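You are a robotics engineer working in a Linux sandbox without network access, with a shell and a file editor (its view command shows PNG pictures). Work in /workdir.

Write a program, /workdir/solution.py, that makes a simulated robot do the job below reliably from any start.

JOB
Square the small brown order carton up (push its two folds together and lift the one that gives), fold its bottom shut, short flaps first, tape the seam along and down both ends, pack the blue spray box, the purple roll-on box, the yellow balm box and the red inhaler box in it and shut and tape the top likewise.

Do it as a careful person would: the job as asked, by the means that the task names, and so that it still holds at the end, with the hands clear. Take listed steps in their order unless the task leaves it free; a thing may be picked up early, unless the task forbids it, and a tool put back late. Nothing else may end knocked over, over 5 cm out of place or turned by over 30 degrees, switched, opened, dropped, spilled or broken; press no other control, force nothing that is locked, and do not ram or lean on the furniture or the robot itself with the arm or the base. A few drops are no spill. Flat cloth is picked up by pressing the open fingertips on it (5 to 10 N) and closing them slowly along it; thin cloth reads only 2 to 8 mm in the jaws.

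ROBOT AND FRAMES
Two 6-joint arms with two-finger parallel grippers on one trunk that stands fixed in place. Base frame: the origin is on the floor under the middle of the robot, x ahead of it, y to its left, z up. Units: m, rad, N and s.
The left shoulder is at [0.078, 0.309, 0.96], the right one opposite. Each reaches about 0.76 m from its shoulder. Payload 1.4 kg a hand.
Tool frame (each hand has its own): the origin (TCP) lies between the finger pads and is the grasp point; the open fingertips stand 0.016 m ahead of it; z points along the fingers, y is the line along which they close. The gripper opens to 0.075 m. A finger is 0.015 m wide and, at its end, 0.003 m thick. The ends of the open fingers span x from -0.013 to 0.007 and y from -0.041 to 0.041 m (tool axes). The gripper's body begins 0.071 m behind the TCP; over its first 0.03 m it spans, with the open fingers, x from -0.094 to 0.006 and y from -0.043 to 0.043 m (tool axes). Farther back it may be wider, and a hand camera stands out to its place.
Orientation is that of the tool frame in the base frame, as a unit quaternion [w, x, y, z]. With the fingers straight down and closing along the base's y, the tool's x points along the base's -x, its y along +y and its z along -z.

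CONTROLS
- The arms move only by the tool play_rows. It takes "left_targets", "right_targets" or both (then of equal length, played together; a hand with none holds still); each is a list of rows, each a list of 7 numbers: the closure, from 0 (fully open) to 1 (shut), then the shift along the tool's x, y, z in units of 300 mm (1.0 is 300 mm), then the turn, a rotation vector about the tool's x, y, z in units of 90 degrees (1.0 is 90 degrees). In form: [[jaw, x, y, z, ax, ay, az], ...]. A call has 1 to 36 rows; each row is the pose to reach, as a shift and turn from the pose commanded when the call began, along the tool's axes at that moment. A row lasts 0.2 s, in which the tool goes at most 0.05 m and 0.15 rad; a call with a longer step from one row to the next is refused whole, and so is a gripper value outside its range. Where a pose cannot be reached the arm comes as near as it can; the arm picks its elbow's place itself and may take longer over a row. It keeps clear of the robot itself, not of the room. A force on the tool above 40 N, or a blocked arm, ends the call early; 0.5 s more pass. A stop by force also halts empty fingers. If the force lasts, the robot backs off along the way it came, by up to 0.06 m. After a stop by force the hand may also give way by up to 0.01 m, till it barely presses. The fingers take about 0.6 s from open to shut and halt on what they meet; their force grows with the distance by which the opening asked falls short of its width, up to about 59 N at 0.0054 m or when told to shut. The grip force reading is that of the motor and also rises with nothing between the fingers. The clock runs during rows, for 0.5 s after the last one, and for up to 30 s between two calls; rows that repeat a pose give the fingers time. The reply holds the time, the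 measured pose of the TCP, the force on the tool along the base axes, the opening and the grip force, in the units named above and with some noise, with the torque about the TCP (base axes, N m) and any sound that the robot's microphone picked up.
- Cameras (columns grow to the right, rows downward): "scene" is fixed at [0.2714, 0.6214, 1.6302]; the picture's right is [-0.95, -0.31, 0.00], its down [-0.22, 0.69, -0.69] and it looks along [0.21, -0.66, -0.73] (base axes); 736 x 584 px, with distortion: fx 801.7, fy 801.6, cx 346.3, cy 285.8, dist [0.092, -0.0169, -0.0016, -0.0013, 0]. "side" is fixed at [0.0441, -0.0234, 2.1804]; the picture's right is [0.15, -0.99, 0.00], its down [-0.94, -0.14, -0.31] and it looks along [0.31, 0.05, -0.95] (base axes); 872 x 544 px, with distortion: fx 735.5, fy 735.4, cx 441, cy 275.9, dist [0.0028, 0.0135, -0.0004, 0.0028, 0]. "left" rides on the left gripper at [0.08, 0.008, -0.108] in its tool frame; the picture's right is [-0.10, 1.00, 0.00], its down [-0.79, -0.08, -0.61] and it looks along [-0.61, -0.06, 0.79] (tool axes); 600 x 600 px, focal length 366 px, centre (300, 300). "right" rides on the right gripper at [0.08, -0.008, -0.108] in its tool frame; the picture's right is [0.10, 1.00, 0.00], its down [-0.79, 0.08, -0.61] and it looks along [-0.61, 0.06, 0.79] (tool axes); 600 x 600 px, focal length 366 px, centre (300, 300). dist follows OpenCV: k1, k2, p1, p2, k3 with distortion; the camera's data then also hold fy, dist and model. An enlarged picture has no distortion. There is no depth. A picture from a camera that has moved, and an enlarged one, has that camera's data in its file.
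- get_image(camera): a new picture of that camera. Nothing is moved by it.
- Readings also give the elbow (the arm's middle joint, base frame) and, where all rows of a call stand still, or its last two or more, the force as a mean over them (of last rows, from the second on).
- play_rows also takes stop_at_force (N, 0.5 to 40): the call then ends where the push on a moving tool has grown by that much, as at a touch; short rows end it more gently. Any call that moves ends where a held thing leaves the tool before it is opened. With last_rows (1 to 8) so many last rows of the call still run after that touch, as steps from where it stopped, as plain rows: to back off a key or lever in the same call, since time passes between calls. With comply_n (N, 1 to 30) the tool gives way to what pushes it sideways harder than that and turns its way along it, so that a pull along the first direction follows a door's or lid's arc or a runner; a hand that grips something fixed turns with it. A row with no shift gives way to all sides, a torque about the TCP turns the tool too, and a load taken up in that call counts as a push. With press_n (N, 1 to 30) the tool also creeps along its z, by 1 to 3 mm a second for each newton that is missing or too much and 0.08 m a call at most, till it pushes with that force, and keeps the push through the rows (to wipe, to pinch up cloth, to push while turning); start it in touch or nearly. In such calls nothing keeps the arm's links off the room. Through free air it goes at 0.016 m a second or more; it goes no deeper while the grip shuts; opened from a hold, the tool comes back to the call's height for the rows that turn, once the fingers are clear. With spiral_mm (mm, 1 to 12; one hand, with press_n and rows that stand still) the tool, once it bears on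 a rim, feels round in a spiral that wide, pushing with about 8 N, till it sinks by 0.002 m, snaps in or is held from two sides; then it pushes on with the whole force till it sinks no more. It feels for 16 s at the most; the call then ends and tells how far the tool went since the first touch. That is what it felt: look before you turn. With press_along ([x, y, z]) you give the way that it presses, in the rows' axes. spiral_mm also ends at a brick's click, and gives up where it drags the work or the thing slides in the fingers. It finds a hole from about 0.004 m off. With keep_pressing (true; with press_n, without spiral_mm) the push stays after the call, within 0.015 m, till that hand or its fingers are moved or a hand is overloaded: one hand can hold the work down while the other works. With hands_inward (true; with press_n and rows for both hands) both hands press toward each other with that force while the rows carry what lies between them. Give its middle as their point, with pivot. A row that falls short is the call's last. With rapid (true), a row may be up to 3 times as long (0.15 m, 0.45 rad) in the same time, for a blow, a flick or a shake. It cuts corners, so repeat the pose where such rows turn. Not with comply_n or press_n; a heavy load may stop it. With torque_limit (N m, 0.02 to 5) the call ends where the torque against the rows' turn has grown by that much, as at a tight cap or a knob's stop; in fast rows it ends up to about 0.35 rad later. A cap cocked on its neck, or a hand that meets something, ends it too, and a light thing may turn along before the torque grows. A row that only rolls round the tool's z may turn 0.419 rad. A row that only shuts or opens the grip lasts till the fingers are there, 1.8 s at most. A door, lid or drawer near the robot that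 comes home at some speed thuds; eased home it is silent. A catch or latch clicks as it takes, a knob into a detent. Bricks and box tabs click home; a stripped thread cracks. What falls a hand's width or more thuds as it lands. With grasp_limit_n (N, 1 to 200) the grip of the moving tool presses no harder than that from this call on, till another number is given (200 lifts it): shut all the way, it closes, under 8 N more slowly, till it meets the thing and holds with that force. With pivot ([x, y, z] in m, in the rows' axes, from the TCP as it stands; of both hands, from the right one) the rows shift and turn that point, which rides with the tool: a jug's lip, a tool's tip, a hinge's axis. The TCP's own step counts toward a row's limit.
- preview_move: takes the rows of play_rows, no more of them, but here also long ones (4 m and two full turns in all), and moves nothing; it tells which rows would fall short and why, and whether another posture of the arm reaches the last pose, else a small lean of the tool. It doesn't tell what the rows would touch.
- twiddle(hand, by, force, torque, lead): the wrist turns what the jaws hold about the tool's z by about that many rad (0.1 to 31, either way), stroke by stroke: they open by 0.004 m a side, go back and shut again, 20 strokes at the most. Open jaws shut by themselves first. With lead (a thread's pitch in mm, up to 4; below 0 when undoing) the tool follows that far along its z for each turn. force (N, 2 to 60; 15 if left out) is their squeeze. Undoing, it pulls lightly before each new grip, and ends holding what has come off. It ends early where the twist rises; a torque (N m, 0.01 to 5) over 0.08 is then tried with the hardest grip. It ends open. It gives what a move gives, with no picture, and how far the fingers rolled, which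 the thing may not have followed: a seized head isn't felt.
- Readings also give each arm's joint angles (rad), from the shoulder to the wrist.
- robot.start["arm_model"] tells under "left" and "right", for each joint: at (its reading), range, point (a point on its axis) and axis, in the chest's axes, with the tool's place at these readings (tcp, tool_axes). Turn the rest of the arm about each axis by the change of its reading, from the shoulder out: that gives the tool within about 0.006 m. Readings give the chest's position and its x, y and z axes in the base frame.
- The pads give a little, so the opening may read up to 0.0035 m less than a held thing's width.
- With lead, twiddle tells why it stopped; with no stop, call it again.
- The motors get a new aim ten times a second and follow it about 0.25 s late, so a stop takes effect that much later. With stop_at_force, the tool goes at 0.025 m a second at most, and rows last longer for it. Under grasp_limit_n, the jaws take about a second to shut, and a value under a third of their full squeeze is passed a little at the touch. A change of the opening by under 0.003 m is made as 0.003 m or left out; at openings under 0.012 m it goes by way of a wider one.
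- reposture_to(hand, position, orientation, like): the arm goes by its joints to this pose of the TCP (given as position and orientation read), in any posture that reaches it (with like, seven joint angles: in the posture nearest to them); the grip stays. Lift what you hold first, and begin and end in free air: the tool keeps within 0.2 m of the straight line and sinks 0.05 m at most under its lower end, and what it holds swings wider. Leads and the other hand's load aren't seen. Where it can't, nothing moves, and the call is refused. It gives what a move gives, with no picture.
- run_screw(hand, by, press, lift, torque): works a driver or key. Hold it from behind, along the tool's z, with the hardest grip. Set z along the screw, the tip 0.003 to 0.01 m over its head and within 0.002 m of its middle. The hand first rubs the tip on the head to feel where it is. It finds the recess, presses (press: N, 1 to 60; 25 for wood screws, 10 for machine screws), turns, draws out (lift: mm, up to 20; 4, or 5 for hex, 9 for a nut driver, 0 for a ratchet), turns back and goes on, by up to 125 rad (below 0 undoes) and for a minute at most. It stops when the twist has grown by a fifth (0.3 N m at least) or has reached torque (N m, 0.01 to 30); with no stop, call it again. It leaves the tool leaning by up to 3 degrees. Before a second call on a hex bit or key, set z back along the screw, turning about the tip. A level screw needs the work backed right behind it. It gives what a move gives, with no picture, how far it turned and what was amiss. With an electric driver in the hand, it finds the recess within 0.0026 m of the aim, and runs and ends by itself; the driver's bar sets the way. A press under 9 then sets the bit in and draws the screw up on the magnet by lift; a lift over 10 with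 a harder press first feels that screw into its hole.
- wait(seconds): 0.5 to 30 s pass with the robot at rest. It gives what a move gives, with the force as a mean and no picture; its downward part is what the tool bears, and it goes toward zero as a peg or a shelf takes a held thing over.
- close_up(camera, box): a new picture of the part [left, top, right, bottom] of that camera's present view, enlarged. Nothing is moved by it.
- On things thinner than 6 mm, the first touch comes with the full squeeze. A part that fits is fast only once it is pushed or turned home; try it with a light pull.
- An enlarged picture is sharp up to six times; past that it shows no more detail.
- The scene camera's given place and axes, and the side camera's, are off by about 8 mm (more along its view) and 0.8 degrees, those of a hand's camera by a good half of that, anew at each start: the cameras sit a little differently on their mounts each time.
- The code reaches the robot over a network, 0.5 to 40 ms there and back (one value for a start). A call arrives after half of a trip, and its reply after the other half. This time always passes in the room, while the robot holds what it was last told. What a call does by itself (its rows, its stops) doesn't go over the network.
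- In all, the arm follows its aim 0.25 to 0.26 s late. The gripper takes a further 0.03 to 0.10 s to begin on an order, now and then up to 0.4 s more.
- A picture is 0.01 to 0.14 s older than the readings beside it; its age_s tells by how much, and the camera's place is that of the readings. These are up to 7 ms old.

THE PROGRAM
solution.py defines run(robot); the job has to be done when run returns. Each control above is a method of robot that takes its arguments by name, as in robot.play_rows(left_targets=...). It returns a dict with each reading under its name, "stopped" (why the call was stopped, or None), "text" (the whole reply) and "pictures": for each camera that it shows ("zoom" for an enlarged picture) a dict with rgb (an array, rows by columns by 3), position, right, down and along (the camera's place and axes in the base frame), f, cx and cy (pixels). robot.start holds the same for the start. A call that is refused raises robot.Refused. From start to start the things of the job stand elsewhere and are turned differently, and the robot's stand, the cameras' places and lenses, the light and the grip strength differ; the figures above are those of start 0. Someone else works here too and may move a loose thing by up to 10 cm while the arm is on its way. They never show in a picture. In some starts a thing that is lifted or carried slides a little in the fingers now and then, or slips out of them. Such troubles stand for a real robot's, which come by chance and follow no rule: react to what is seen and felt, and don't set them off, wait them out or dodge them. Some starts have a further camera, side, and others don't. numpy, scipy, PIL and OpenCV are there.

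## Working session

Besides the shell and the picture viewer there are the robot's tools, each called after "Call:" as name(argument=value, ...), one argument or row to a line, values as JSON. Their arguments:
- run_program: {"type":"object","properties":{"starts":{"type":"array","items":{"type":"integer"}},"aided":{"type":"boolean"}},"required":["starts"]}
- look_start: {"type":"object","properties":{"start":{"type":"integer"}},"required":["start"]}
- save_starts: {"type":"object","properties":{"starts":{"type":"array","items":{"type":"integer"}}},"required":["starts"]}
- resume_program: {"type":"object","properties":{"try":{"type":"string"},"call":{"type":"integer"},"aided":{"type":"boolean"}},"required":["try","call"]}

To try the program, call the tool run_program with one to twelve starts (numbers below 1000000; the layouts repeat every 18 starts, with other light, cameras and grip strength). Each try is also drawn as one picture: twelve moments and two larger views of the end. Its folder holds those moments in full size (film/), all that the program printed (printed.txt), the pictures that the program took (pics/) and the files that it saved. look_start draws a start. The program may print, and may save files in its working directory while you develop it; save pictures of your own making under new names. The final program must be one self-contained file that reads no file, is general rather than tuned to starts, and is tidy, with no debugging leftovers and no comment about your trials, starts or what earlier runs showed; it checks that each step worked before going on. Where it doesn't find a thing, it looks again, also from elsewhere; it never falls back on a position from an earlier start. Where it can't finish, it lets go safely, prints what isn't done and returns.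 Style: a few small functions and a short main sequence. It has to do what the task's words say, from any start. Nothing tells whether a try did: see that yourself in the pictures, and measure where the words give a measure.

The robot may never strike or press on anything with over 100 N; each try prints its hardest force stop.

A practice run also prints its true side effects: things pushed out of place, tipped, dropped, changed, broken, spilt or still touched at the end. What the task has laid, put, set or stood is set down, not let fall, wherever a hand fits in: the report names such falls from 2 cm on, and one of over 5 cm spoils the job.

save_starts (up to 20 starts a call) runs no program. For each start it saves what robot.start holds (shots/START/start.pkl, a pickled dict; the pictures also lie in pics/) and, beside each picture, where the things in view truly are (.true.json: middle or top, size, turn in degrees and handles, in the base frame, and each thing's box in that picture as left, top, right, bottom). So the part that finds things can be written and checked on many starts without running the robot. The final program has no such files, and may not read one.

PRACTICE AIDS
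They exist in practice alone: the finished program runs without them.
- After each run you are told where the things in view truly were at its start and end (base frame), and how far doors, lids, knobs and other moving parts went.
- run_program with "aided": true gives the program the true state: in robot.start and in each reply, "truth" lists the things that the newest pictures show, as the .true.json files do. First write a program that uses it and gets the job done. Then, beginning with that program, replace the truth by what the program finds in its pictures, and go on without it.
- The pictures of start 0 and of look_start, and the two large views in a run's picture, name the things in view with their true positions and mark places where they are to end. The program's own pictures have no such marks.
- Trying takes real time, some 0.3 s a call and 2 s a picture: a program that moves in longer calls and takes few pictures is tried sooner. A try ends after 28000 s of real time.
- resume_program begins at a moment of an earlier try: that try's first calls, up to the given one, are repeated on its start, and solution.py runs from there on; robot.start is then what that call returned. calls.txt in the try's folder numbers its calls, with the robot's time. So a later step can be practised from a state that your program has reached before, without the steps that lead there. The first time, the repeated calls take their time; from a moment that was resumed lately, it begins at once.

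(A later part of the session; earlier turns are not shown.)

Call:
resume_program(
  try="095_start9",
  call=936,
  aided=true,
)

```text
start 9: the program ran to its end; ended at 1452 s after 177 calls; force stops 0; side effects: none; picture: runs/096_start9/film.png
truly, at the start (base frame, m): small brown order carton middle [0.42, -0.299, 0.742], turned -81.0 degrees; blue spray box middle [0.293, 0.153, 0.757], turned 174.0 degrees; small brown order carton inside top [0.374, -0.307, 0.818], turned -81.0 degrees; purple roll-on box middle [0.425, 0.077, 0.757], turned 27.0 degrees; yellow balm box middle [0.375, -0.021, 0.781], turned 0.0 degrees; red inhaler box middle [0.44, -0.103, 0.757], turned 162.0 degrees; small brown order carton left bottom flap middle [0.33, -0.289, 0.748], turned to 0.0 degrees (shut 90.0, open 0.0); small brown order carton front bottom flap middle [0.33, -0.314, 0.742], turned to 0.0 degrees (shut 90.0, open 0.0); small brown order carton left wall middle [0.416, -0.275, 0.748], turned to 2.0 degrees (shut 90.0, open 0.0); small brown order carton left top flap middle [0.502, -0.261, 0.748], turned to 0.0 degrees (shut 90.0, open 0.0); small brown order carton back bottom flap middle [0.354, -0.462, 0.751], turned to 0.0 degrees (shut 90.0, open 0.0); small brown order carton front top flap middle [0.51, -0.285, 0.742], turned to 0.0 degrees (shut 90.0, open 0.0); brown gift tray middle [0.5, 0.35, 0.755], turned -90.0 degrees; small brown order carton back wall middle [0.444, -0.447, 0.751], turned to 178.0 degrees (shut 90.0, open 0.0); small brown order carton right bottom flap middle [0.362, -0.486, 0.744], turned to -0.0 degrees (shut 90.0, open 0.0); small brown order carton right wall middle [0.448, -0.472, 0.744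], turned to 2.0 degrees (shut 90.0, open 0.0)
truly, at the end (base frame, m): small brown order carton middle [0.454, -0.125, 0.795], turned -50.0 degrees; blue spray box middle [0.349, -0.118, 0.788], turned 39.0 degrees; purple roll-on box middle [0.446, -0.227, 0.788], turned 41.0 degrees; yellow balm box middle [0.413, -0.194, 0.788], turned 39.0 degrees; red inhaler box middle [0.379, -0.149, 0.788], turned 40.0 degrees; red tape gun middle [0.462, -0.671, 0.769], turned 3.0 degrees
truly, parts that move: small brown order carton left bottom flap turns from 90 (shut) to 0 (open) degrees: 0 at the start, 0 to 89.9 on the way, 89.7 at the end; small brown order carton front bottom flap turns from 90 (shut) to 0 (open) degrees: 0 at the start, 0 to 90.2 on the way, 90 at the end; small brown order carton left wall turns from 90 (shut) to 0 (open) degrees: 2 at the start, 2 to 91.1 on the way, 91.1 at the end; small brown order carton left top flap turns from 90 (shut) to 0 (open) degrees: 0 at the start, 0 to 100.3 on the way, 90 at the end; small brown order carton back bottom flap turns from 90 (shut) to 0 (open) degrees: 0 at the start, 0 to 90.2 on the way, 90 at the end; small brown order carton front top flap turns from 90 (shut) to 0 (open) degrees: 0 at the start, -1.9 to 90.3 on the way, 90.3 at the end; small brown order carton back wall turns from 90 (shut) to 0 (open) degrees: 178 at the start, 88.9 to 178 on the way, 88.9 at the end; small brown order carton right bottom flap turns from 90 (shut) to 0 (open) degrees: -0 at the start, -0 to 89.7 on the way, 89.7 at the end
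ftf66 lbf90 ltf88 lw91 rbf90 rtf89 rw91
999 press_far_fl_1986 l[-2 3 0] r[4 14 -4] c[-2 2 1] 90 bbf90 btf-9 fbf90 ftf78 lbf90 ltf89 lw91 rbf90 rtf89 rw91
1001 press_far_fl_1987 r[5 11 -2] c[-2 2 1] 90 bbf90 btf-9 fbf90 ftf90 lbf90 ltf90 lw91 rbf90 rtf90 rw91
  1005 carton [  0.391  -0.173 129.941] fold 89 [90. 95. -9. 95.] err [-3.  0. -0.]  90 bbf90 btf-9 fbf90 ftf90 lbf90 ltf90 lw91 rbf90 rtf90 rw91 q 0.79 [90, 158, 109]
1007 roll_long_fl_1956 l[1 4 -2] r[4 12 -2] c[-2 -3 0] 90 bbf90 btf-9 fbf90 ftf90 lbf90 ltf90 lw91 rbf90 rtf90 rw91
1012 roll_long_fl_1958 l[2 -2 -2] r[4 12 -2] c[-2 -3 0] 90 bbf90 btf-9 fbf90 ftf90 lbf90 ltf90 lw91 rbf90 rtf90 rw91
1015 roll_long_fl_1961 l[0 0 0] r[5 12 -3] c[-2 -3 0] 90 bbf90 btf-9 fbf90 ftf90 lbf90 ltf90 lw91 rbf90 rtf90 rw91
1017 roll_long_fl_1962 l[1 -1 -1] r[5 11 -2] c[-2 -3 0] 90 bbf90 btf67 fbf90 ftf90 lbf90 ltf90 lw91 rbf90 rtf90 rw91
1020 press_near_f_2000 l[1 0 1] r[5 11 -3] c[-2 -3 0] 90 bbf90 btf42 fbf90 ftf90 lbf90 ltf90 lw91 rbf90 rtf90 rw91
1023 press_near_f_2000 l[-1 0 -2] r[5 11 -3] c[-2 -3 0] 90 bbf90 btf38 fbf90 ftf90 lbf90 ltf90 lw91 rbf90 rtf90 rw91
1025 press_near_f_2001 l[3 -1 -3] r[5 11 -3] c[-2 -3 0] 90 bbf90 btf38 fbf90 ftf90 lbf90 ltf90 lw91 rbf90 rtf90 rw91
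1030 press_near_f_2004 l[0 -5 -1] r[5 11 -3] c[-2 -3 0] 90 bbf90 btf56 fbf90 ftf90 lbf90 ltf90 lw91 rbf90 rtf90 rw91
1032 press_near_f_2004 l[-3 -2 0] r[5 11 -3] c[-2 -3 0] 90 bbf90 btf72 fbf90 ftf90 lbf90 ltf90 lw91 rbf90 rtf90 rw91
1034 press_near_f_2004 l[-2 1 1] r[5 11 -3] c[-2 -3 0] 90 bbf90 btf90 fbf90 ftf90 lbf90 ltf90 lw91 rbf90 rtf90 rw91
1036 press_near_f_2005 l[0 1 0] r[5 11 -3] c[-2 -3 0] 90 bbf90 btf90 fbf90 ftf90 lbf90 ltf90 lw91 rbf90 rtf90 rw91
1038 press_near_f_2006 l[0 1 0] r[-2 -4 -3] c[-2 -3 0] 90 bbf90 btf90 fbf90 ftf90 lbf90 ltf90 lw91 rbf90 rtf90 rw91
done 12 fold the top real 104s
== state 13 call 1038 t=1331
  1043 gun at [ 0.46  -0.677  9.413] err [-5. -0.  0.]
  1047 gun at [ 0.46  -0.677  9.625] err [-5. -0.  1.]
== state c1053 call 1053 t=1352
  1058 carton [  0.391  -0.173 129.865] fold 89 [91. 95. 91. 95.] err [-3.  0. -0.]  90 bbf90 btf90 fbf90 ftf90 lbf90 ltf90 lw91 rtf90 rw91 q 0.65 [126, 107, 73]
  1062 gauge [ 0. -0. -2.] [ 0.3 -0.1 -0.8]  roller true[-147.   -1.   19.] own[-148.    4.   19.] g84
   NOTE 1104 ['heard: snap']
  1113 gun at [ 0.457 -0.671  3.706] err [-5. -0.  1.]
done 13 tape the top real 121s
== state 14 call 1113 t=1452
done 14 put the tape gun back real 0s
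== state 15 call 1113 t=1452
```

```bash
cd /workdir; cat src/p4_things.py
```

```text
# ---------------------------------------------------------------------------- the things

LONG, WIDE, CARD, FLAP, SLOT = 0.2, 0.15, 0.0035, 0.076, 0.003
LONG_WALL, SHORT_WALL = 0.106, 0.098
FLAT_CARTON = (LONG + WIDE, LONG_WALL + 2 * FLAP, 0.009)
CARD_COLOUR = np.array([1.23, 1.03, 0.74])
CARD_AND_TAPE = ('brown', 'orange')
BOX = np.array([0.128, 0.035, 0.082])
BOXES = ('blue', 'purple', 'yellow', 'red')
LEAFLET, LEAFLET_LEAN = (0.193, 0.42, 0.267), 30
ROLL, ROLLER = np.array([0.037, 0.0085, 0]), np.array([0.1415, -0.0505, 0])
HANDLE = np.array([-0.0885, -0.017, -0.002])
GUN_LEVEL = 0.029
FINGERTIPS = np.array([[0.0067, -0.039, 0.0127], [0.0067, 0.039, 0.0127]])


def on_table(spot, height=0):
    """The pose for x, y and heading."""
    return pose([spot[0], spot[1], TABLE + height], turn(Z, spot[2]))


def spot_of(T):
    return np.r_[T[:2, 3], heading_of(T[:3, 0])]


def carton_shape(T, fold=90, upper=(0, 0, 0, 0), lower=(0, 0, 0, 0)):
    """Walls and flaps round T's z axis, in the order -y, +x, +y, -x; the long walls lie along x."""
    sides, parts = (LONG * X, WIDE * way(fold)), []
    for k, sign in enumerate((1, 1, -1, -1)):
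        width, height = (WIDE, SHORT_WALL) if k % 2 else (LONG, LONG_WALL)
        along = sign * sides[k % 2] / width
        out = np.array([along[1], -along[0], 0])
        middle = sides[1 - k % 2] * (sign if k % 2 else -sign) / 2 + out * CARD / 2
        parts.append((pose(middle, np.column_stack([along, Z, out])), (width, height, CARD)))
        for end, angle in ((1, np.radians(upper[k])), (-1, np.radians(lower[k]))):
            free, face = end * Z * np.cos(angle) - out * np.sin(angle), end * out * np.cos(angle) + Z * np.sin(angle)
            parts.append((pose(middle + (end * Z * height + free * FLAP) / 2, np.column_stack([along, free, face])),
                          (width - 2 * SLOT, FLAP, CARD)))
    return moved(blocks(*parts), T)


def lying_pose(spot, fold):
    """The carton on a long wall, with the end that is to be uppermost to the right of the heading."""
    return on_table(spot, CARD + WIDE * way(fold)[1] / 2) @ pose(0, turn(X, 90))


def lying_carton(spot, fold=2, shut=False):
    return carton_shape(lying_pose(spot, fold), fold, lower=[90 * shut] * 4)


def box_size(flat):
    return BOX[[0, 2, 1]] if flat else BOX


def box_shape(spot, flat):
    return block_on_table(spot, box_size(flat))


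def leaflet_shape(spot):
    depth, width, height = LEAFLET
    slope = turn(Y, LEAFLET_LEAN - 90)
    length = height / slope[2, 0]
    return blocks((on_table(spot) @ pose(-depth / 2 * X, slope) @ pose(length / 2 * X), (length, width, 0.002)))


def block_on_table(spot, size):
    return blocks((on_table(spot, size[2] / 2), size))


def gun_shape(T):
    """The tape roll and the handle."""
    roll = [(pose(ROLL, turn(Z, angle)), (0.1075, 0.0142, 0.05)) for angle in range(0, 180, 15)]
    return moved(blocks(*roll, (pose(HANDLE), (0.13, 0.021, 0.033))), T)


def gun_bulk(T):
    return moved(blocks((pose(ROLL), (0.11, 0.11, 0.058)), (pose(HANDLE), (0.13, 0.025, 0.036)),
                        (pose([0.12, -0.035, 0]), (0.07, 0.06, 0.058))), T)


# ---------------------------------------------------------------------------- getting bearings

def rest_pose(arm):
    return pose([0.18, -0.55 * arm.side, 1.05], facing(-65 * arm.side, 72))


def rest(*arms):
    for arm in arms:
        arm.travel(rest_pose(arm))


def viewpoints(arm, target, distances=(0.25, 0.4), slopes=(35, 85), margin=0.04):
    """Free postures from which the hand's camera sees target above the fingers."""
    random, count = np.random.default_rng(int(arm.bot.readings['t'])), 8000
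    angles = random.uniform([0, 90 + slopes[0], 0], [360, 90 + slopes[1], 360], (count, 3))
    cameras = np.tile(np.eye(4), (count, 1, 1))
    cameras[:, :3, :3] = Rotation.from_euler('ZYZ', angles, degrees=True).as_matrix()
    cameras[:, :3, 3] = target - cameras[:, :3, 2] * random.uniform(*distances, (count, 1))
    off_centre = hinge(0, random.uniform(-0.35, -0.15, count), 0) @ hinge(1, random.uniform(-0.2, 0.2, count), 0)
    q, room = arm.solve(cameras @ off_centre @ inverse(arm.mount))
    q = q[room > 0.1][:400]
    return q[arm.clearance(q) > margin] if len(q) else q


def many_viewpoints(arm, target, count):
    """Varied postures to see target from, as near and steep as the arm's reach allows."""
    for farthest, flattest in ((0.42, 35), (0.52, 28), (0.62, 22)):
        postures = viewpoints(arm, target, (0.27, farthest), (flattest, 85))
        if len(postures) > 100:
            break
    check(len(postures) > count, 'the %s arm has no place to look from' % arm.name)
    return varied(postures, arm.aim, count)


def look_at(arm, target, unlike=None, **limits):
    """Takes a picture of target from the nearest good posture, on another side than unlike."""
    postures = viewpoints(arm, target, **limits)
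    check(len(postures), 'the %s arm has no place to look from' % arm.name)
    cost = np.linalg.norm((postures - arm.aim) * [2, 2, 2, 1, 1, 0.7], axis=1)
    if unlike is not None:
        eyes = (arm.tool(postures) @ arm.mount)[:, :3, 3]
        cost -= 15 * np.linalg.norm(eyes - unlike.place[:3, 3], axis=1).clip(0, 0.2)
    arm.travel(arm.tool(postures[cost.argmin()]))
    return arm.bot.look(arm)


def varied(postures, start, count):
    """Some postures that differ much from each other, in an order that is quick to go through."""
    chosen, tour = [postures[np.abs(postures - start).max(1).argmin()]], [start]
    while len(chosen) < count:
        nearest = np.linalg.norm((postures[:, None] - chosen) * [2, 1.5, 1.5, 1, 1, 0.7], axis=2).min(1)
        chosen.append(postures[nearest.argmax()])
    while chosen:
        tour.append(chosen.pop(np.abs(np.array(chosen) - tour[-1]).max(1).argmin()))
    return tour[1:]


def balance_colours(bot, view, spot):
    """Learns a camera's colour cast from the card."""
    patch = np.random.default_rng(0).uniform(-0.1, 0.1, (200, 3)) * [1, 1, 0]
    points = at(on_table(spot, 0.009), patch)
    if view.shows(points).sum() > 20:
        tint = np.median(view.sample(view.rgb, view.project(points[view.shows(points)])), axis=0) / CARD_COLOUR
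        bot.tints[view.camera] = np.clip(bot.tints.get(view.camera, 1) * tint / tint.mean(), 0.85, 1.15)


def fingertip_pixels(arm, views):
    """Where the open fingers end in a hand's pictures: they are what stays dark in all of them."""
    brightest, pixels = np.max([view.rgb.max(-1) for view in views], 0), []
    for column, row in views[0].project(FINGERTIPS, arm.lens).round().astype(int) - 50:
        window = brightest[row:row + 100, column:column + 100]
        light = np.median(window[:20])
        dark = cv2.morphologyEx(ramp(window, 0.7 * light, 0.55 * light), cv2.MORPH_OPEN, np.ones((3, 3)))
        widths = dark.sum(1)
        top = np.argmax(widths > 3)
        check(top > 0, 'the fingertips are not clearly seen')
        pixels.append((column + np.average(np.arange(100), weights=dark[top:top + 4].sum(0)),
                       row + top - (widths[top] - 3) / (widths[top] - widths[top - 1])))
    return np.array(pixels)


def fingertip_equations(bot, arm, views):
    """What the fingertips in a hand's pictures tell of the errors, linearised."""
    def pixels(errors):
        return views[0].project(FINGERTIPS, arm.fixtures(errors[18 * bot.arms.index(arm):][:18])[1]).ravel() / 1.5

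    rates = np.column_stack([pixels(bot.errors + step) - pixels(bot.errors) for step in 1e-5 * np.eye(48)]) / 1e-5
    return rates, fingertip_pixels(arm, views).ravel() / 1.5 - pixels(bot.errors) + rates @ bot.errors


def find_flat_carton(bot, views):
    score, spot = locate(views, ('brown',), FLAT_CARTON)
    check(score > 0.4, 'the flat carton is not in sight')
    spot[2] = wrap(spot[2] + 90, 180) - 90
    return Fit(bot, lying_carton, spot, [0.02, 0.02, 5], views, ('brown',), 0.03).x


def put_flat_carton(bot, spot):
    bot.places['carton'], bot.obstacles['carton'] = spot, block_on_table(spot, FLAT_CARTON)


def sight(bot, view, shape, reach):
    """Whether a view shows the shape well; the calibration learns from it if so."""
    fit = Fit(bot, lambda _: shape, [], [], [view], ('brown',), reach)
    if fit.quality > 0.5 and fit.support > 60:
        fit.teach()
        return True


def settle_calibration(bot, spot, views, equations):
    """Weighs all views of the carton and the fingertips together; gives the carton's spot."""
    rates, seen = (np.concatenate(part) for part in zip(*equations))
    covariance = np.linalg.inv(rates.T @ rates + np.diag(ERROR_SPREAD ** -2))
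    bot.root = np.linalg.cholesky(covariance)
    pull = np.linalg.solve(bot.root, covariance @ rates.T @ seen - bot.errors)
    fit = Fit(bot, lying_carton, spot, [0.03, 0.03, 5], views, ('brown',), 0.008, pull=pull)
    check(np.mean(np.array(fit.hits) < 0.4 * np.array(fit.totals)) < 0.2, 'the views of the carton do not agree')
    fit.teach()
    return fit.x


def calibrate(bot):
    """Looks at the flat carton from many postures to learn the errors of arms and cameras."""
    bot.obstacles = {'unknown': blocks((pose([0.5, 0, TABLE]), (1, 2, 0.2)), (pose([0.8, 0, 1]), (0.45, 2, 0.6)))}
    bot.errors, bot.root = 0 * bot.errors, np.diag(ERROR_SPREAD)
    bot.learn(0 * bot.errors, np.eye(len(bot.errors)))
    rest(*bot.arms)
    spot = find_flat_carton(bot, bot.look_fixed())
    middle, shape, equations = np.r_[spot[:2], TABLE], lying_carton(spot), []
    views = [view for view in bot.look_fixed(middle, 0.25) if sight(bot, view, shape, 0.035)]
    for arm in bot.arms:
        own = []
        for q in many_viewpoints(arm, middle, 8):
            arm.travel(arm.tool(q), OPEN)
            view = bot.look(arm)
            own += [view] if sight(bot, view, shape, 0.025 if len(own) > 1 else 0.07) else []
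        check(len(own) > 4, 'the %s camera saw too little of the carton' % arm.name)
        equations.append(fingertip_equations(bot, arm, own))
        views += own
        rest(arm)
    put_flat_carton(bot, settle_calibration(bot, spot, views, equations))
    for view in {view.camera: view for view in views}.values():
        balance_colours(bot, view, bot.places['carton'])


def find_table(bot, views):
    """The table's frame has its origin in the middle of the front edge and x pointing inward."""
    grid = Map()
    green = cv2.morphologyEx(np.uint8(grid.colour(views, ('green',), [0]) > 0.45), cv2.MORPH_OPEN, np.ones((5, 5)))
    _, labels, stats, _ = cv2.connectedComponentsWithStats(green)
    cells = grid.points[(stats[labels, cv2.CC_STAT_AREA] > 400) & (green > 0)][:, :2]
    check(len(cells) > 2000, 'the table is not in sight')
    middle, size, angle = cv2.minAreaRect(np.float32(cells * 1000))
    heading, size = wrap(angle + 90 * (size[0] > size[1]), 180), np.sort(size) / 1000 + grid.CELL
    centre = on_table([middle[0] / 1000, middle[1] / 1000, heading])
    bot.table, bot.table_size = centre @ pose(-size[0] / 2 * X), size
    bot.obstacles['table'] = blocks((centre @ pose(-0.1 * Z), (size[0] + 0.01, 2.5, 0.2)))
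    inside = (np.abs(at(inverse(centre), grid.points)[..., :2]) < size / 2).all(-1)
    card = grid.colour(views, ('white',), [0]) - 3 * grid.colour(views, ('green',), [0])
    _, spot = grid.search(card * inside, LEAFLET, [heading])
    bot.places['leaflet'] = Fit(bot, leaflet_shape, spot, [0.02, 0.02, 3], views, ('white',), 0.03).x
    bot.obstacles['leaflet'] = joined([leaflet_shape(bot.places['leaflet']),
                                       block_on_table(bot.places['leaflet'], LEAFLET[:2] + (0.02,))])
    bot.obstacles['wall'] = blocks((bot.table @ pose((size[0] + 0.1) * X), (0.2, 2.5, 2)))


def others_than(bot, *names):
    return joined([shape for name, shape in bot.obstacles.items() if name not in names + ('table', 'wall', 'unknown')])


@contextlib.contextmanager
def supposing(bot, **shapes):
    known, bot.obstacles = bot.obstacles, bot.obstacles | shapes
    try:
        yield
    finally:
        bot.obstacles = known


def find_gun(bot, views, near=None):
    grid = Map() if near is None else Map(near[:2], (0.3, 0.3))
    roll = grid.cover(grid.colour(views, ('orange', 'red'), [0.01, 0.03, 0.05]), (0.09, 0.09), 0)
    roll = np.minimum(roll, 3 * grid.cover(grid.colour(views, ('orange',), [0.01, 0.03, 0.05]), (0.09, 0.09), 0))
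    check(roll.max() > 0.35, 'the tape gun is not in sight')
    middle = grid.points.reshape(-1, 3)[roll.argmax()]
    spots = [np.r_[(middle - turn(Z, heading) @ ROLL)[:2], heading] for heading in range(-180, 180, 4)]
    handle = HANDLE + np.linspace(-0.06, 0.06, 13)[:, None] * X
    spot = max(spots, key=lambda s: sum(np.prod(view.share(at(on_table(s, GUN_LEVEL), handle), 'red')) for view in views))
    fit = Fit(bot, lambda s: gun_shape(on_table(s, GUN_LEVEL)), spot, [0.02, 0.02, 10], views, ('orange', 'red'), 0.015)
    check(fit.support > 30, 'the tape gun is not clearly seen')
    bot.places['gun'], bot.obstacles['gun'] = fit.x, gun_bulk(on_table(fit.x, GUN_LEVEL))
    return fit


def box_candidates(bot, colour, views):
    """Rough spots where the views show a box of this colour on the table, standing or flat."""
    grid = Map()
    x, y, _ = np.moveaxis(at(inverse(bot.table), grid.points), -1, 0)
    allowed = (x > -0.04) & (x < bot.table_size[0]) & (np.abs(y) < bot.table_size[1] / 2 + 0.04)
    allowed &= gap_to_shape(np.insert(grid.points + (TABLE + GUN_LEVEL) * Z, 3, 0, -1)[:, :, None], bot.obstacles['gun']) > 0.01
    for flat in (False, True):
        size = box_size(flat)
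        heights = size[2] * np.array([0.2, 0.5, 0.9])
        values = (grid.colour(views, (colour,), heights) - grid.colour(views, ('green',), heights)) * allowed
        score, spot = grid.search(values, size)
        if score > 0.15:
            yield spot, flat


def fit_box(bot, colour, spot, flat, views, reach):
    return Fit(bot, lambda s: box_shape(s, flat), spot, [reach, reach, 800 * reach], views, (colour, 'white'), reach,
               others_than(bot, colour))


def accept_box(bot, colour, fit, flat, least):
    if fit.quality > least and fit.support > 40 and (fit.doubt < [0.003, 0.003, 2]).all():
        put_box(bot, colour, fit.x, flat)
        if fit.quality > 0.6:
            fit.teach()
        return True


def find_box(bot, colour, views):
    """Whether the views show the box clearly anywhere on the table."""
    fits = [(fit_box(bot, colour, spot, flat, views, 0.018), flat) for spot, flat in box_candidates(bot, colour, views)]
    return fits and accept_box(bot, colour, *max(fits, key=lambda found: found[0].quality), 0.45)


def put_box(bot, colour, spot, flat):
    bot.places[colour], bot.flat[colour], bot.obstacles[colour] = spot, flat, box_shape(spot, flat)


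def look_round(bot, target, slopes):
    """Two close views of target by the nearer arm, which keeps above all boxes, and the fixed views."""
    arm = min(bot.arms, key=lambda a: np.linalg.norm(a.shoulder - target))
    with supposing(bot, unknown=bot.obstacles.get('unknown', blocks((bot.table, (2, 2, 0.18))))):
        views = [look_at(arm, target, distances=(0.25, 0.45), slopes=slopes)]
        views.append(look_at(arm, target, views[0], distances=(0.25, 0.45), slopes=slopes))
        rest(*bot.arms)
    return views + bot.look_fixed()


def search_box(bot, colour, views):
    """Finds a box in the views, or else in new ones."""
    for slopes in ((45, 85), (30, 60), (65, 88), None):
        if find_box(bot, colour, views):
            return
        check(slopes, 'the %s box is not to be found' % colour)
        spots = [spot for spot, _ in box_candidates(bot, colour, views)] + [bot.places.get(colour, [0.45, 0.1])]
        views = look_round(bot, np.r_[spots[0][:2], TABLE + 0.03], slopes)


def track_box(bot, colour, *arms):
    """Looks at a box where it should be, and farther afield if it is not there."""
    spot, flat = bot.places[colour], bot.flat[colour]
    views = [bot.look(arm) for arm in arms] + bot.look_fixed(on_table(spot, 0.03)[:3, 3])
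    if not accept_box(bot, colour, fit_box(bot, colour, spot, flat, views, 0.012), flat, 0.55):
        search_box(bot, colour, views)


def survey(bot):
    """Finds the table, the leaflet, the tape gun and the boxes."""
    carton, views = on_table(bot.places['carton']), bot.look_fixed()
    for arm in bot.arms:
        target = np.r_[0.9 * bot.places['carton'][0], carton[1, 3] - 0.33 * arm.side, TABLE]
        for q in varied(viewpoints(arm, target, (0.33, 0.45), (45, 85)), arm.aim, 3 - arm.side):
            arm.travel(arm.tool(q))
            views.append(bot.look(arm))
        rest(arm)
    find_table(bot, views)
    find_gun(bot, views)
    for colour in [colour for colour in BOXES if not find_box(bot, colour, views)]:
        search_box(bot, colour, views)
    del bot.obstacles['unknown']
```

View /workdir/runs/096_start9/film.png

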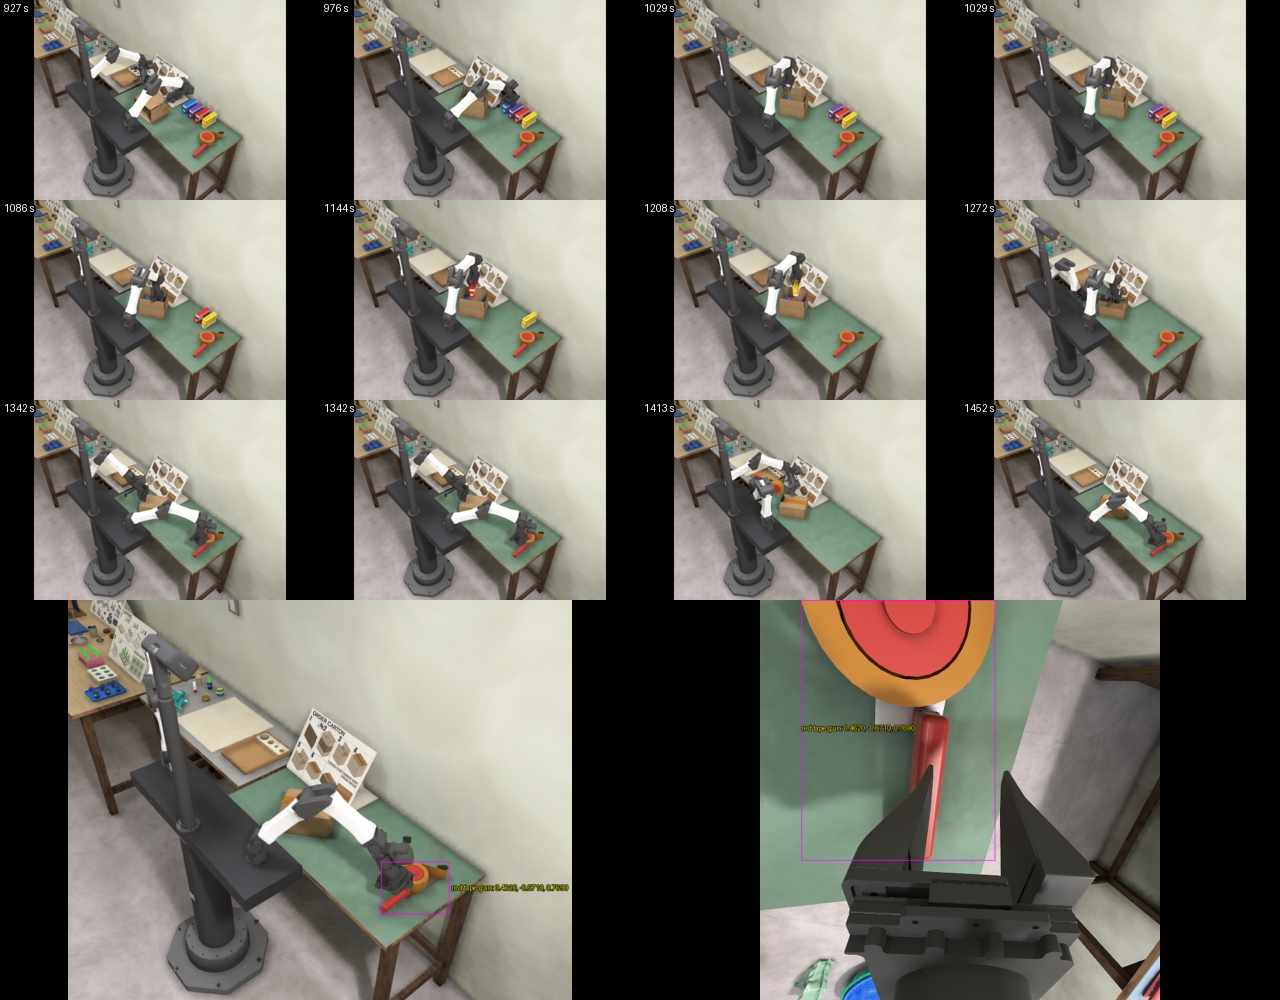

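```bash
cd /workdir; sed -n 1,135p src/p3_vision.py; grep -n "^def \|^class \|    def " src/p3_vision.py | tail -14; cat src/p6_square.py
```

```text
# ---------------------------------------------------------------------------- seeing

# hue, half width of hue, least and most saturation, least brightness
COLOURS = {'brown': (32, 11, 0.24, 0.68, 0.12), 'orange': (31, 10, 0.53, 2, 0.2),
           'green': (140, 45, 0.13, 0.5, 0.1), 'white': (0, 200, -1, 0.17, 0.55),
           'blue': (217, 18, 0.3, 2, 0.15), 'purple': (272, 22, 0.25, 2, 0.12),
           'yellow': (53, 9, 0.42, 2, 0.2), 'red': (3, 13, 0.42, 2, 0.15), 'dark': (0, 200, -1, 0.2, -1)}


def ramp(value, low, high):
    return np.clip((value - low) / (high - low), 0, 1)


class View:
    """A picture, the true place of its camera and the balls of the arms that hide things in it."""

    def __init__(self, picture, camera=None, tint=1):
        axes = np.column_stack([picture['right'], picture['down'], picture['along']])
        self.place = self.stated = pose(picture['position'], Rotation.from_matrix(axes).as_matrix())
        self.focus = np.array([picture['f'], picture.get('fy', picture['f'])])
        self.centre = np.array([picture['cx'], picture['cy']]) - 0.5
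        self.distortion = picture.get('dist', np.zeros(5))
        self.rgb = cv2.GaussianBlur((picture['rgb'] / tint).astype(np.float32), (0, 0), 0.7)
        self.camera, self.masks = camera, {}

    def project(self, points, place=None):
        """Pixels of points; those that the camera cannot see land far outside the picture."""
        local = at(inverse(self.place if place is None else place), points)
        x, y = np.moveaxis(local[..., :2] / np.maximum(local[..., 2:], 1e-3), -1, 0)
        r = x * x + y * y
        k1, k2, p1, p2, k3 = self.distortion
        gain = np.where(r < 1.5, 1 + r * (k1 + r * (k2 + r * k3)), 10)
        return np.stack([x * gain + 2 * p1 * x * y + p2 * (r + 2 * x * x),
                         y * gain + 2 * p2 * x * y + p1 * (r + 2 * y * y)], -1) * self.focus + self.centre

    def shows(self, points, border=5):
        pixels, (rows, columns) = self.project(points), self.rgb.shape[:2]
        last_row = 0.72 * rows if self.camera in CAMERAS[:2] else rows
        inside = ((pixels > border) & (pixels < np.array([columns, last_row]) - border)).all(-1)
        local = at(inverse(self.place), points)
        distance = np.linalg.norm(local, axis=-1, keepdims=True)
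        centres, radii = self.blockers[:, :3], self.blockers[:, 3]
        along = local / distance @ centres.T
        hidden = ((centres ** 2).sum(1) - along ** 2 < radii ** 2) & (along > 0.05) & (along < distance)
        return inside & (local[..., 2] > 0.03) & ~hidden.any(-1)

    def mask(self, *colours):
        """How much each pixel has one of the colours, from 0 to 1."""
        if colours not in self.masks:
            hue, saturation, value = cv2.split(cv2.cvtColor(self.rgb / 255, cv2.COLOR_RGB2HSV))
            self.masks[colours] = np.max([
                ramp(np.abs(wrap(hue - middle)), width + 2, width - 2) * ramp(value, dim - 0.03, dim + 0.03)
                * ramp(saturation, low - 0.03, low + 0.03) * ramp(saturation, high + 0.03, high - 0.03)
                * (value < 0.3 if name == 'dark' else 1)
                for name in colours for middle, width, low, high, dim in [COLOURS[name]]], 0).astype(np.float32)
        return self.masks[colours]

    def sample(self, image, pixels):
        grid = pixels.reshape(len(pixels), -1, 2).astype(np.float32)
        found = cv2.remap(image, grid[..., 0], grid[..., 1], cv2.INTER_LINEAR, borderMode=cv2.BORDER_REPLICATE)
        return found.reshape(pixels.shape[:-1] + image.shape[2:])

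    def share(self, points, *colours):
        """The mean of a mask over those points that are in view, and how many they are."""
        points = points[self.shows(points)]
        return (self.sample(self.mask(*colours), self.project(points)).mean() if len(points) else 0), len(points)


def edge_points(halves, spacing):
    """Points along the edges of blocks: the block, the place in it and the edge's axis."""
    found = []
    for k, half in enumerate(halves):
        for axis, signs in itertools.product(range(3), itertools.product((-1, 1), repeat=2)):
            count = int(2 * half[axis] / spacing)
            if count > 1:
                points = np.tile(np.insert(signs, axis, 0) * half, (count, 1))
                points[:, axis] = np.linspace(-1, 1, count) * (half[axis] - spacing * 0.7)
                found.append(np.c_[np.full(count, k), points, np.full(count, axis)])
    found = np.concatenate(found)
    return found[:, 0].astype(int), found[:, 1:4], found[:, 4].astype(int)


def on_blocks(shape, block, local):
    return shape[0][block, :3, 3] + np.einsum('nij,nj->ni', shape[0][block, :3, :3], local)


def first_hit(shape, origin, rays):
    """Where each ray first meets the shape, in lengths of the ray; infinite where it misses."""
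    start = within(shape, origin)
    along = within(shape, origin + rays) - start + 1e-12
    a, b = (-shape[1] - start) / along, (shape[1] - start) / along
    near, far = np.minimum(a, b).max(-1), np.maximum(a, b).min(-1)
    return np.where((near < far) & (far > 0), near, np.inf).min(-1)


def outline(shape, view, place, others=None, spacing=0.006):
    """Points on a shape's silhouette: block, place in it, pixel and outward normal in the picture."""
    block, local, axis = edge_points(shape[1], spacing)
    points, eye = on_blocks(shape, block, local), place[:3, 3]
    keep = view.shows(at(view.place @ inverse(place), points))
    block, local, axis, points = block[keep], local[keep], axis[keep], points[keep]
    rays = points - eye
    normals = np.cross(shape[0][block, :3, axis], rays)
    normals /= np.linalg.norm(normals, axis=1, keepdims=True) + 1e-12
    normals *= np.sign(((points - shape[0][block, :3, 3]) * normals).sum(1, keepdims=True))
    pixel = np.linalg.norm(rays, axis=1, keepdims=True) / view.focus[0]
    keep = np.isinf(first_hit(shape, eye, rays + 0.0002 * normals))
    keep &= np.isinf(first_hit(shape, eye, rays + 3 * pixel * normals))
    if others is not None:
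        keep &= first_hit(others, eye, rays) > 1
    outward = normals[keep] @ place[:3, :2]
    outward /= np.linalg.norm(outward, axis=1, keepdims=True) + 1e-12
    return block[keep], local[keep], view.project(points[keep], place), outward


def seek_edges(view, pixels, outward, reach, colours, close):
    """How far out from each pixel the colours end, to a fraction of a pixel; NaN where they do not.

    If the pixels are close to the edge already, the place where the table begins counts too.
    """
    if not len(pixels):
        return np.zeros(0)
    span = np.arange(-reach - 4, reach + 4.1, 0.5)
    grid = pixels[:, None] + span[:, None] * outward[:, None]
    inner, rows = np.arange(8, len(span) - 8), np.arange(len(pixels))
    sums = np.cumsum([view.sample(view.mask(*colours), grid), -0.9 * close * view.sample(view.mask('green'), grid)], -1)
    drop = ((2 * sums[..., inner] - sums[..., inner - 7] - sums[..., inner + 7]) / 7).max(0)
    best = (drop * (1 - 0.4 * np.abs(span[inner]) / reach)).argmax(1)
    window = view.sample(view.rgb, grid[rows[:, None], inner[best][:, None] + np.arange(-7, 8)])
    inside, outside = window[:, :3].mean(1), window[:, -3:].mean(1)
    contrast = inside - outside - 0.8 * (inside - outside).mean(1, keepdims=True)
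    blend = np.einsum('nkc,nc->nk', window - outside[:, None], contrast)
    blend /= ((inside - outside) * contrast).sum(1, keepdims=True) + 1e-6
    gripper = (outside.max(1) < 75) & (np.ptp(outside, axis=1) < 0.17 * outside.max(1) + 3)
    offset = span[inner[best]] - 3.75 + np.clip(blend, -0.1, 1.1).sum(1) / 2
116:def seek_edges(view, pixels, outward, reach, colours, close):
139:class Fit:
147:    def __init__(self, bot, model, guess, spread, views, colours, reach=0.02, others=None, pull=0):
168:    def teach(self):
171:    def unpack(self, x):
175:    def match(self, x, width, colours, others):
187:    def misses(self, k, shape, place):
191:    def equations(self, x):
206:class Map:
211:    def __init__(self, middle=(0.42, -0.1), radius=(0.52, 0.85)):
215:    def colour(self, views, colours, heights):
225:    def cover(self, values, size, heading):
233:    def search(self, values, size, headings=range(-90, 90, 6)):
240:def locate(views, colours, size, grid=None, headings=range(-90, 90, 6)):
# ---------------------------------------------------------------------------- squaring the carton

def free_spot_near(bot, ideal, inside, gap, *sizes):
    """The spot nearest to ideal that is so far on the table, with rectangles round it off other things."""
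    shifts = np.array(sorted(itertools.product(np.arange(-0.15, 0.151, 0.005), repeat=2), key=np.linalg.norm))
    spots = ideal + np.c_[shifts, np.zeros(len(shifts))]
    gaps, insides = np.min([footing(bot, spots, size, ('carton',)) for size in sizes], 0)
    return spots[np.minimum(np.minimum(gaps - gap, insides - inside), 0).argmax()]


def bring_carton_back(bot):
    slide_carton(bot, free_spot_near(bot, [0.385, -0.21, -105], 0.115, 0.012, FLAT_CARTON), 0.012, 5)
    bot.fold = 2


def front_wall(bot):
    """The frame on the table under the middle of the wall that the carton lies on."""
    return on_table(bot.places['carton']) @ pose(-WIDE / 2 * way(bot.fold)[0] * X)


def lying_spot(front, fold):
    return spot_of(front @ pose(WIDE / 2 * way(fold)[0] * X))


def put_lying_carton(bot, spot, fold):
    bot.places['carton'], bot.fold, bot.obstacles['carton'] = spot, fold, lying_carton(spot, fold, bot.upright)


def track_lying_carton(bot, *arms):
    """Finds where the carton lies on its front wall, and how far it is open."""
    front, fits = front_wall(bot), []
    middle = at(front, 0.05 * Z)
    views = [bot.look(arm) for arm in arms] + bot.look_fixed(middle, 0.28)
    for wider in (False, True):
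        if wider:
            views.append(look_at(bot.right, middle, distances=(0.33, 0.45), slopes=(35, 80)))
        for fold in (5, 30, 55, 80, 105) if wider else (bot.fold,):
            fits.append(Fit(bot, lambda x: lying_carton(x[:3], x[3], bot.upright), np.r_[lying_spot(front, fold), fold],
                            [0.02, 0.02, 8, 15], views, CARD_AND_TAPE, 0.05 if wider else 0.03, others_than(bot, 'carton')))
        fit = max(fits, key=lambda fit: fit.support)
        if fit.quality > 0.55 and fit.support > 80 and (fit.doubt < [0.002, 0.002, 1, 2]).all():
            return put_lying_carton(bot, fit.x[:3], fit.x[3])
    raise Trouble('the lying carton is not clearly seen')


def right_fold(fold):
    """Where the right fold is in the front wall's frame."""
    return LONG / 2 * X + CARD * Z + WIDE * way(fold)[[0, 2, 1]]


def fold_tool(arm, front, points, leans, spins, offset=TIP, opening=0, touch=()):
    """Poses that bring the fingertips to points, leaning away from the carton."""
    choices = list(itertools.product(leans, spins, (0, 12, 22, 32) if arm.side > 0 else (12, 22)))
    options = [[front @ tip_at(point, turn(Z, spin) @ turn(Y, lean) @ facing(90, 90 - tilt), offset) for point in points]
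               for lean, spin, tilt in choices]
    costs = [1e-4 * (abs(lean - leans[0]) + abs(spin) + tilt) for lean, spin, tilt in choices]
    return arm.choose(options, costs, ignore=('carton', 'table'), opening=opening,
                      touch=joined([arm.bot.obstacles['table'], *touch]))


def feel_table(arm, T, outward):
    """Brings the fingertips down on the table a little outward of T; gives T at the height felt."""
    beside = shifted(T, 0.015 * outward)
    arm.travel(arm.raised(shifted(beside, 0.01 * outward), 0.035), 0)
    arm.move(shifted(beside, 0.012 * Z))
    arm.settle()
    arm.press(-3 * Z, shifted(beside, -0.002 * Z), step=0.003)
    return shifted(T, (arm.place - T)[2, 3] * Z)


def back_left_fold(bot):
    """The left fingertips become a stop for the left fold."""
    front = front_wall(bot)
    leaning = lying_carton(lying_spot(front, 103), 103)
    stop = fold_tool(bot.left, front, [-LONG / 2 * X], (-52, -47), (15, -15, 30, -30), touch=[leaning])[0]
    stop = feel_table(bot.left, stop, -front[:3, 0])
    bot.left.press(-2 * Z, shifted(stop, -0.006 * front[:3, 0]), step=0.003)
    return stop


def push_folds(bot, height):
    """Pushes the folds together and lifts the right one, whose fingertip starts at height."""
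    (left, right), front, folds = bot.arms, front_wall(bot), (2, 10, 20, 30, 45, 60)
    u, lifts = front[:3, 0], fold_tool(right, front, [right_fold(fold) for fold in folds], (30, 22), (15, -15, 30, -30))
    stop = back_left_fold(bot)
    level = feel_table(right, shifted(lifts[0], -right_fold(2)[2] * Z), u)
    lifts = {fold: shifted(T, ((level - lifts[0])[2, 3] + height) * Z) for fold, T in zip(folds, lifts)}
    right.press(0 * Z, shifted(lifts[2], 0.015 * u), shifted(lifts[2], 0.008 * u), step=0.003)
    right.settle(tolerance=0.0007)

    def push(fold, force):
        bot.move({left: [stop], right: [lifts[fold]]}, step=0.005, angle=3, pushes={
            left: (force * u - 3 * Z, TIP), right: (-force * (u + np.tan(np.radians(0.55 * (fold - 2))) * Z), TIP)})

    for fold, force in ((2, 3), (2, 8), (2, 13), (2, 18), (10, 19), (20, 17), (30, 13)):
        push(fold, force)
    gives = np.linalg.norm(at(right.place, TIP) - at(left.place, TIP)) < LONG + WIDE - 0.002
    for fold, force in ((45, 9), (60, 7), (45, 3)) if gives else ((20, 13), (10, 13), (2, 8)):
        push(fold, force)
    away = {left: shifted(stop, -0.04 * u + 0.003 * Z), right: shifted(right.goal, 0.06 * u)}
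    bot.move({arm: [T, arm.raised(T, 0.06)] for arm, T in away.items()}, step=0.012,
             pushes={arm: (0 * Z, TIP) for arm in bot.arms})
    put_lying_carton(bot, lying_spot(front, 25 if gives else 2), 25 if gives else 2)


def overfold(bot, seconds):
    """Takes the walls far past square and holds them there, since their creases spring back.

    The right fingers straddle the right fold. Past square they press it down, and the left
    hand gets out of the way.
    """
    (left, right), front, opening = bot.arms, front_wall(bot), 0.02
    folds = [bot.fold] + [fold for fold in (40, 55, 70, 85) if fold > bot.fold + 5] + [100, 112, 124, 135]
    points = [right_fold(fold) - 0.018 * X + (CARD + np.interp(fold, (60, 90), (0.004, 0))) * Z for fold in folds]
    upper_tip = TIP + opening / 2 * Y
    path = fold_tool(right, front, points, (30, 38, 22), (0, 15, -15), upper_tip, opening)
    u, stop = front[:3, 0], back_left_fold(bot)
    right.travel(shifted(path[0], 0.02 * u + 0.03 * Z), opening)
    right.move(shifted(path[0], 0.01 * u + 0.002 * Z), step=0.008)
    right.settle()
    for fold, T in zip(folds, path):
        inward, down = np.interp(fold, (85, 100, 112), (4, 3, 2)), np.interp(fold, (70, 100, 112, 135), (0, 9, 8, 2))
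        backing = (stop, inward * u - 3 * Z) if fold < 105 else (shifted(stop, -0.002 * (fold - 85) * u + 0.006 * Z), 0 * Z)
        bot.move({left: [backing[0]], right: [T]}, step=0.006,
                 pushes={left: (backing[1], TIP), right: (-inward * u - down * Z, upper_tip)})
    left.move(left.raised(shifted(left.goal, -0.04 * u), 0.08))
    for _ in range(seconds // 10):
        bot.wait(10)
    right.press(0 * Z, *path[-2:-5:-1], point=upper_tip, step=0.01)
    right.move(right.raised(shifted(path[-4], 0.05 * u), 0.04), step=0.012)
    put_lying_carton(bot, lying_spot(front, 85), 85)


def square_carton(bot):
    heights, times = [0.008, 0.0095, 0.007, 0.011], [20, 40, 80, 120, 120]
    while bot.fold < 87 and heights and times:
        if bot.fold < 10:
            push_folds(bot, heights.pop(0))
        else:
            overfold(bot, times.pop(0))
        bot.wait(2)
        track_lying_carton(bot, *bot.arms)
    check(82 < bot.fold < 98, 'the carton does not stay square')
```

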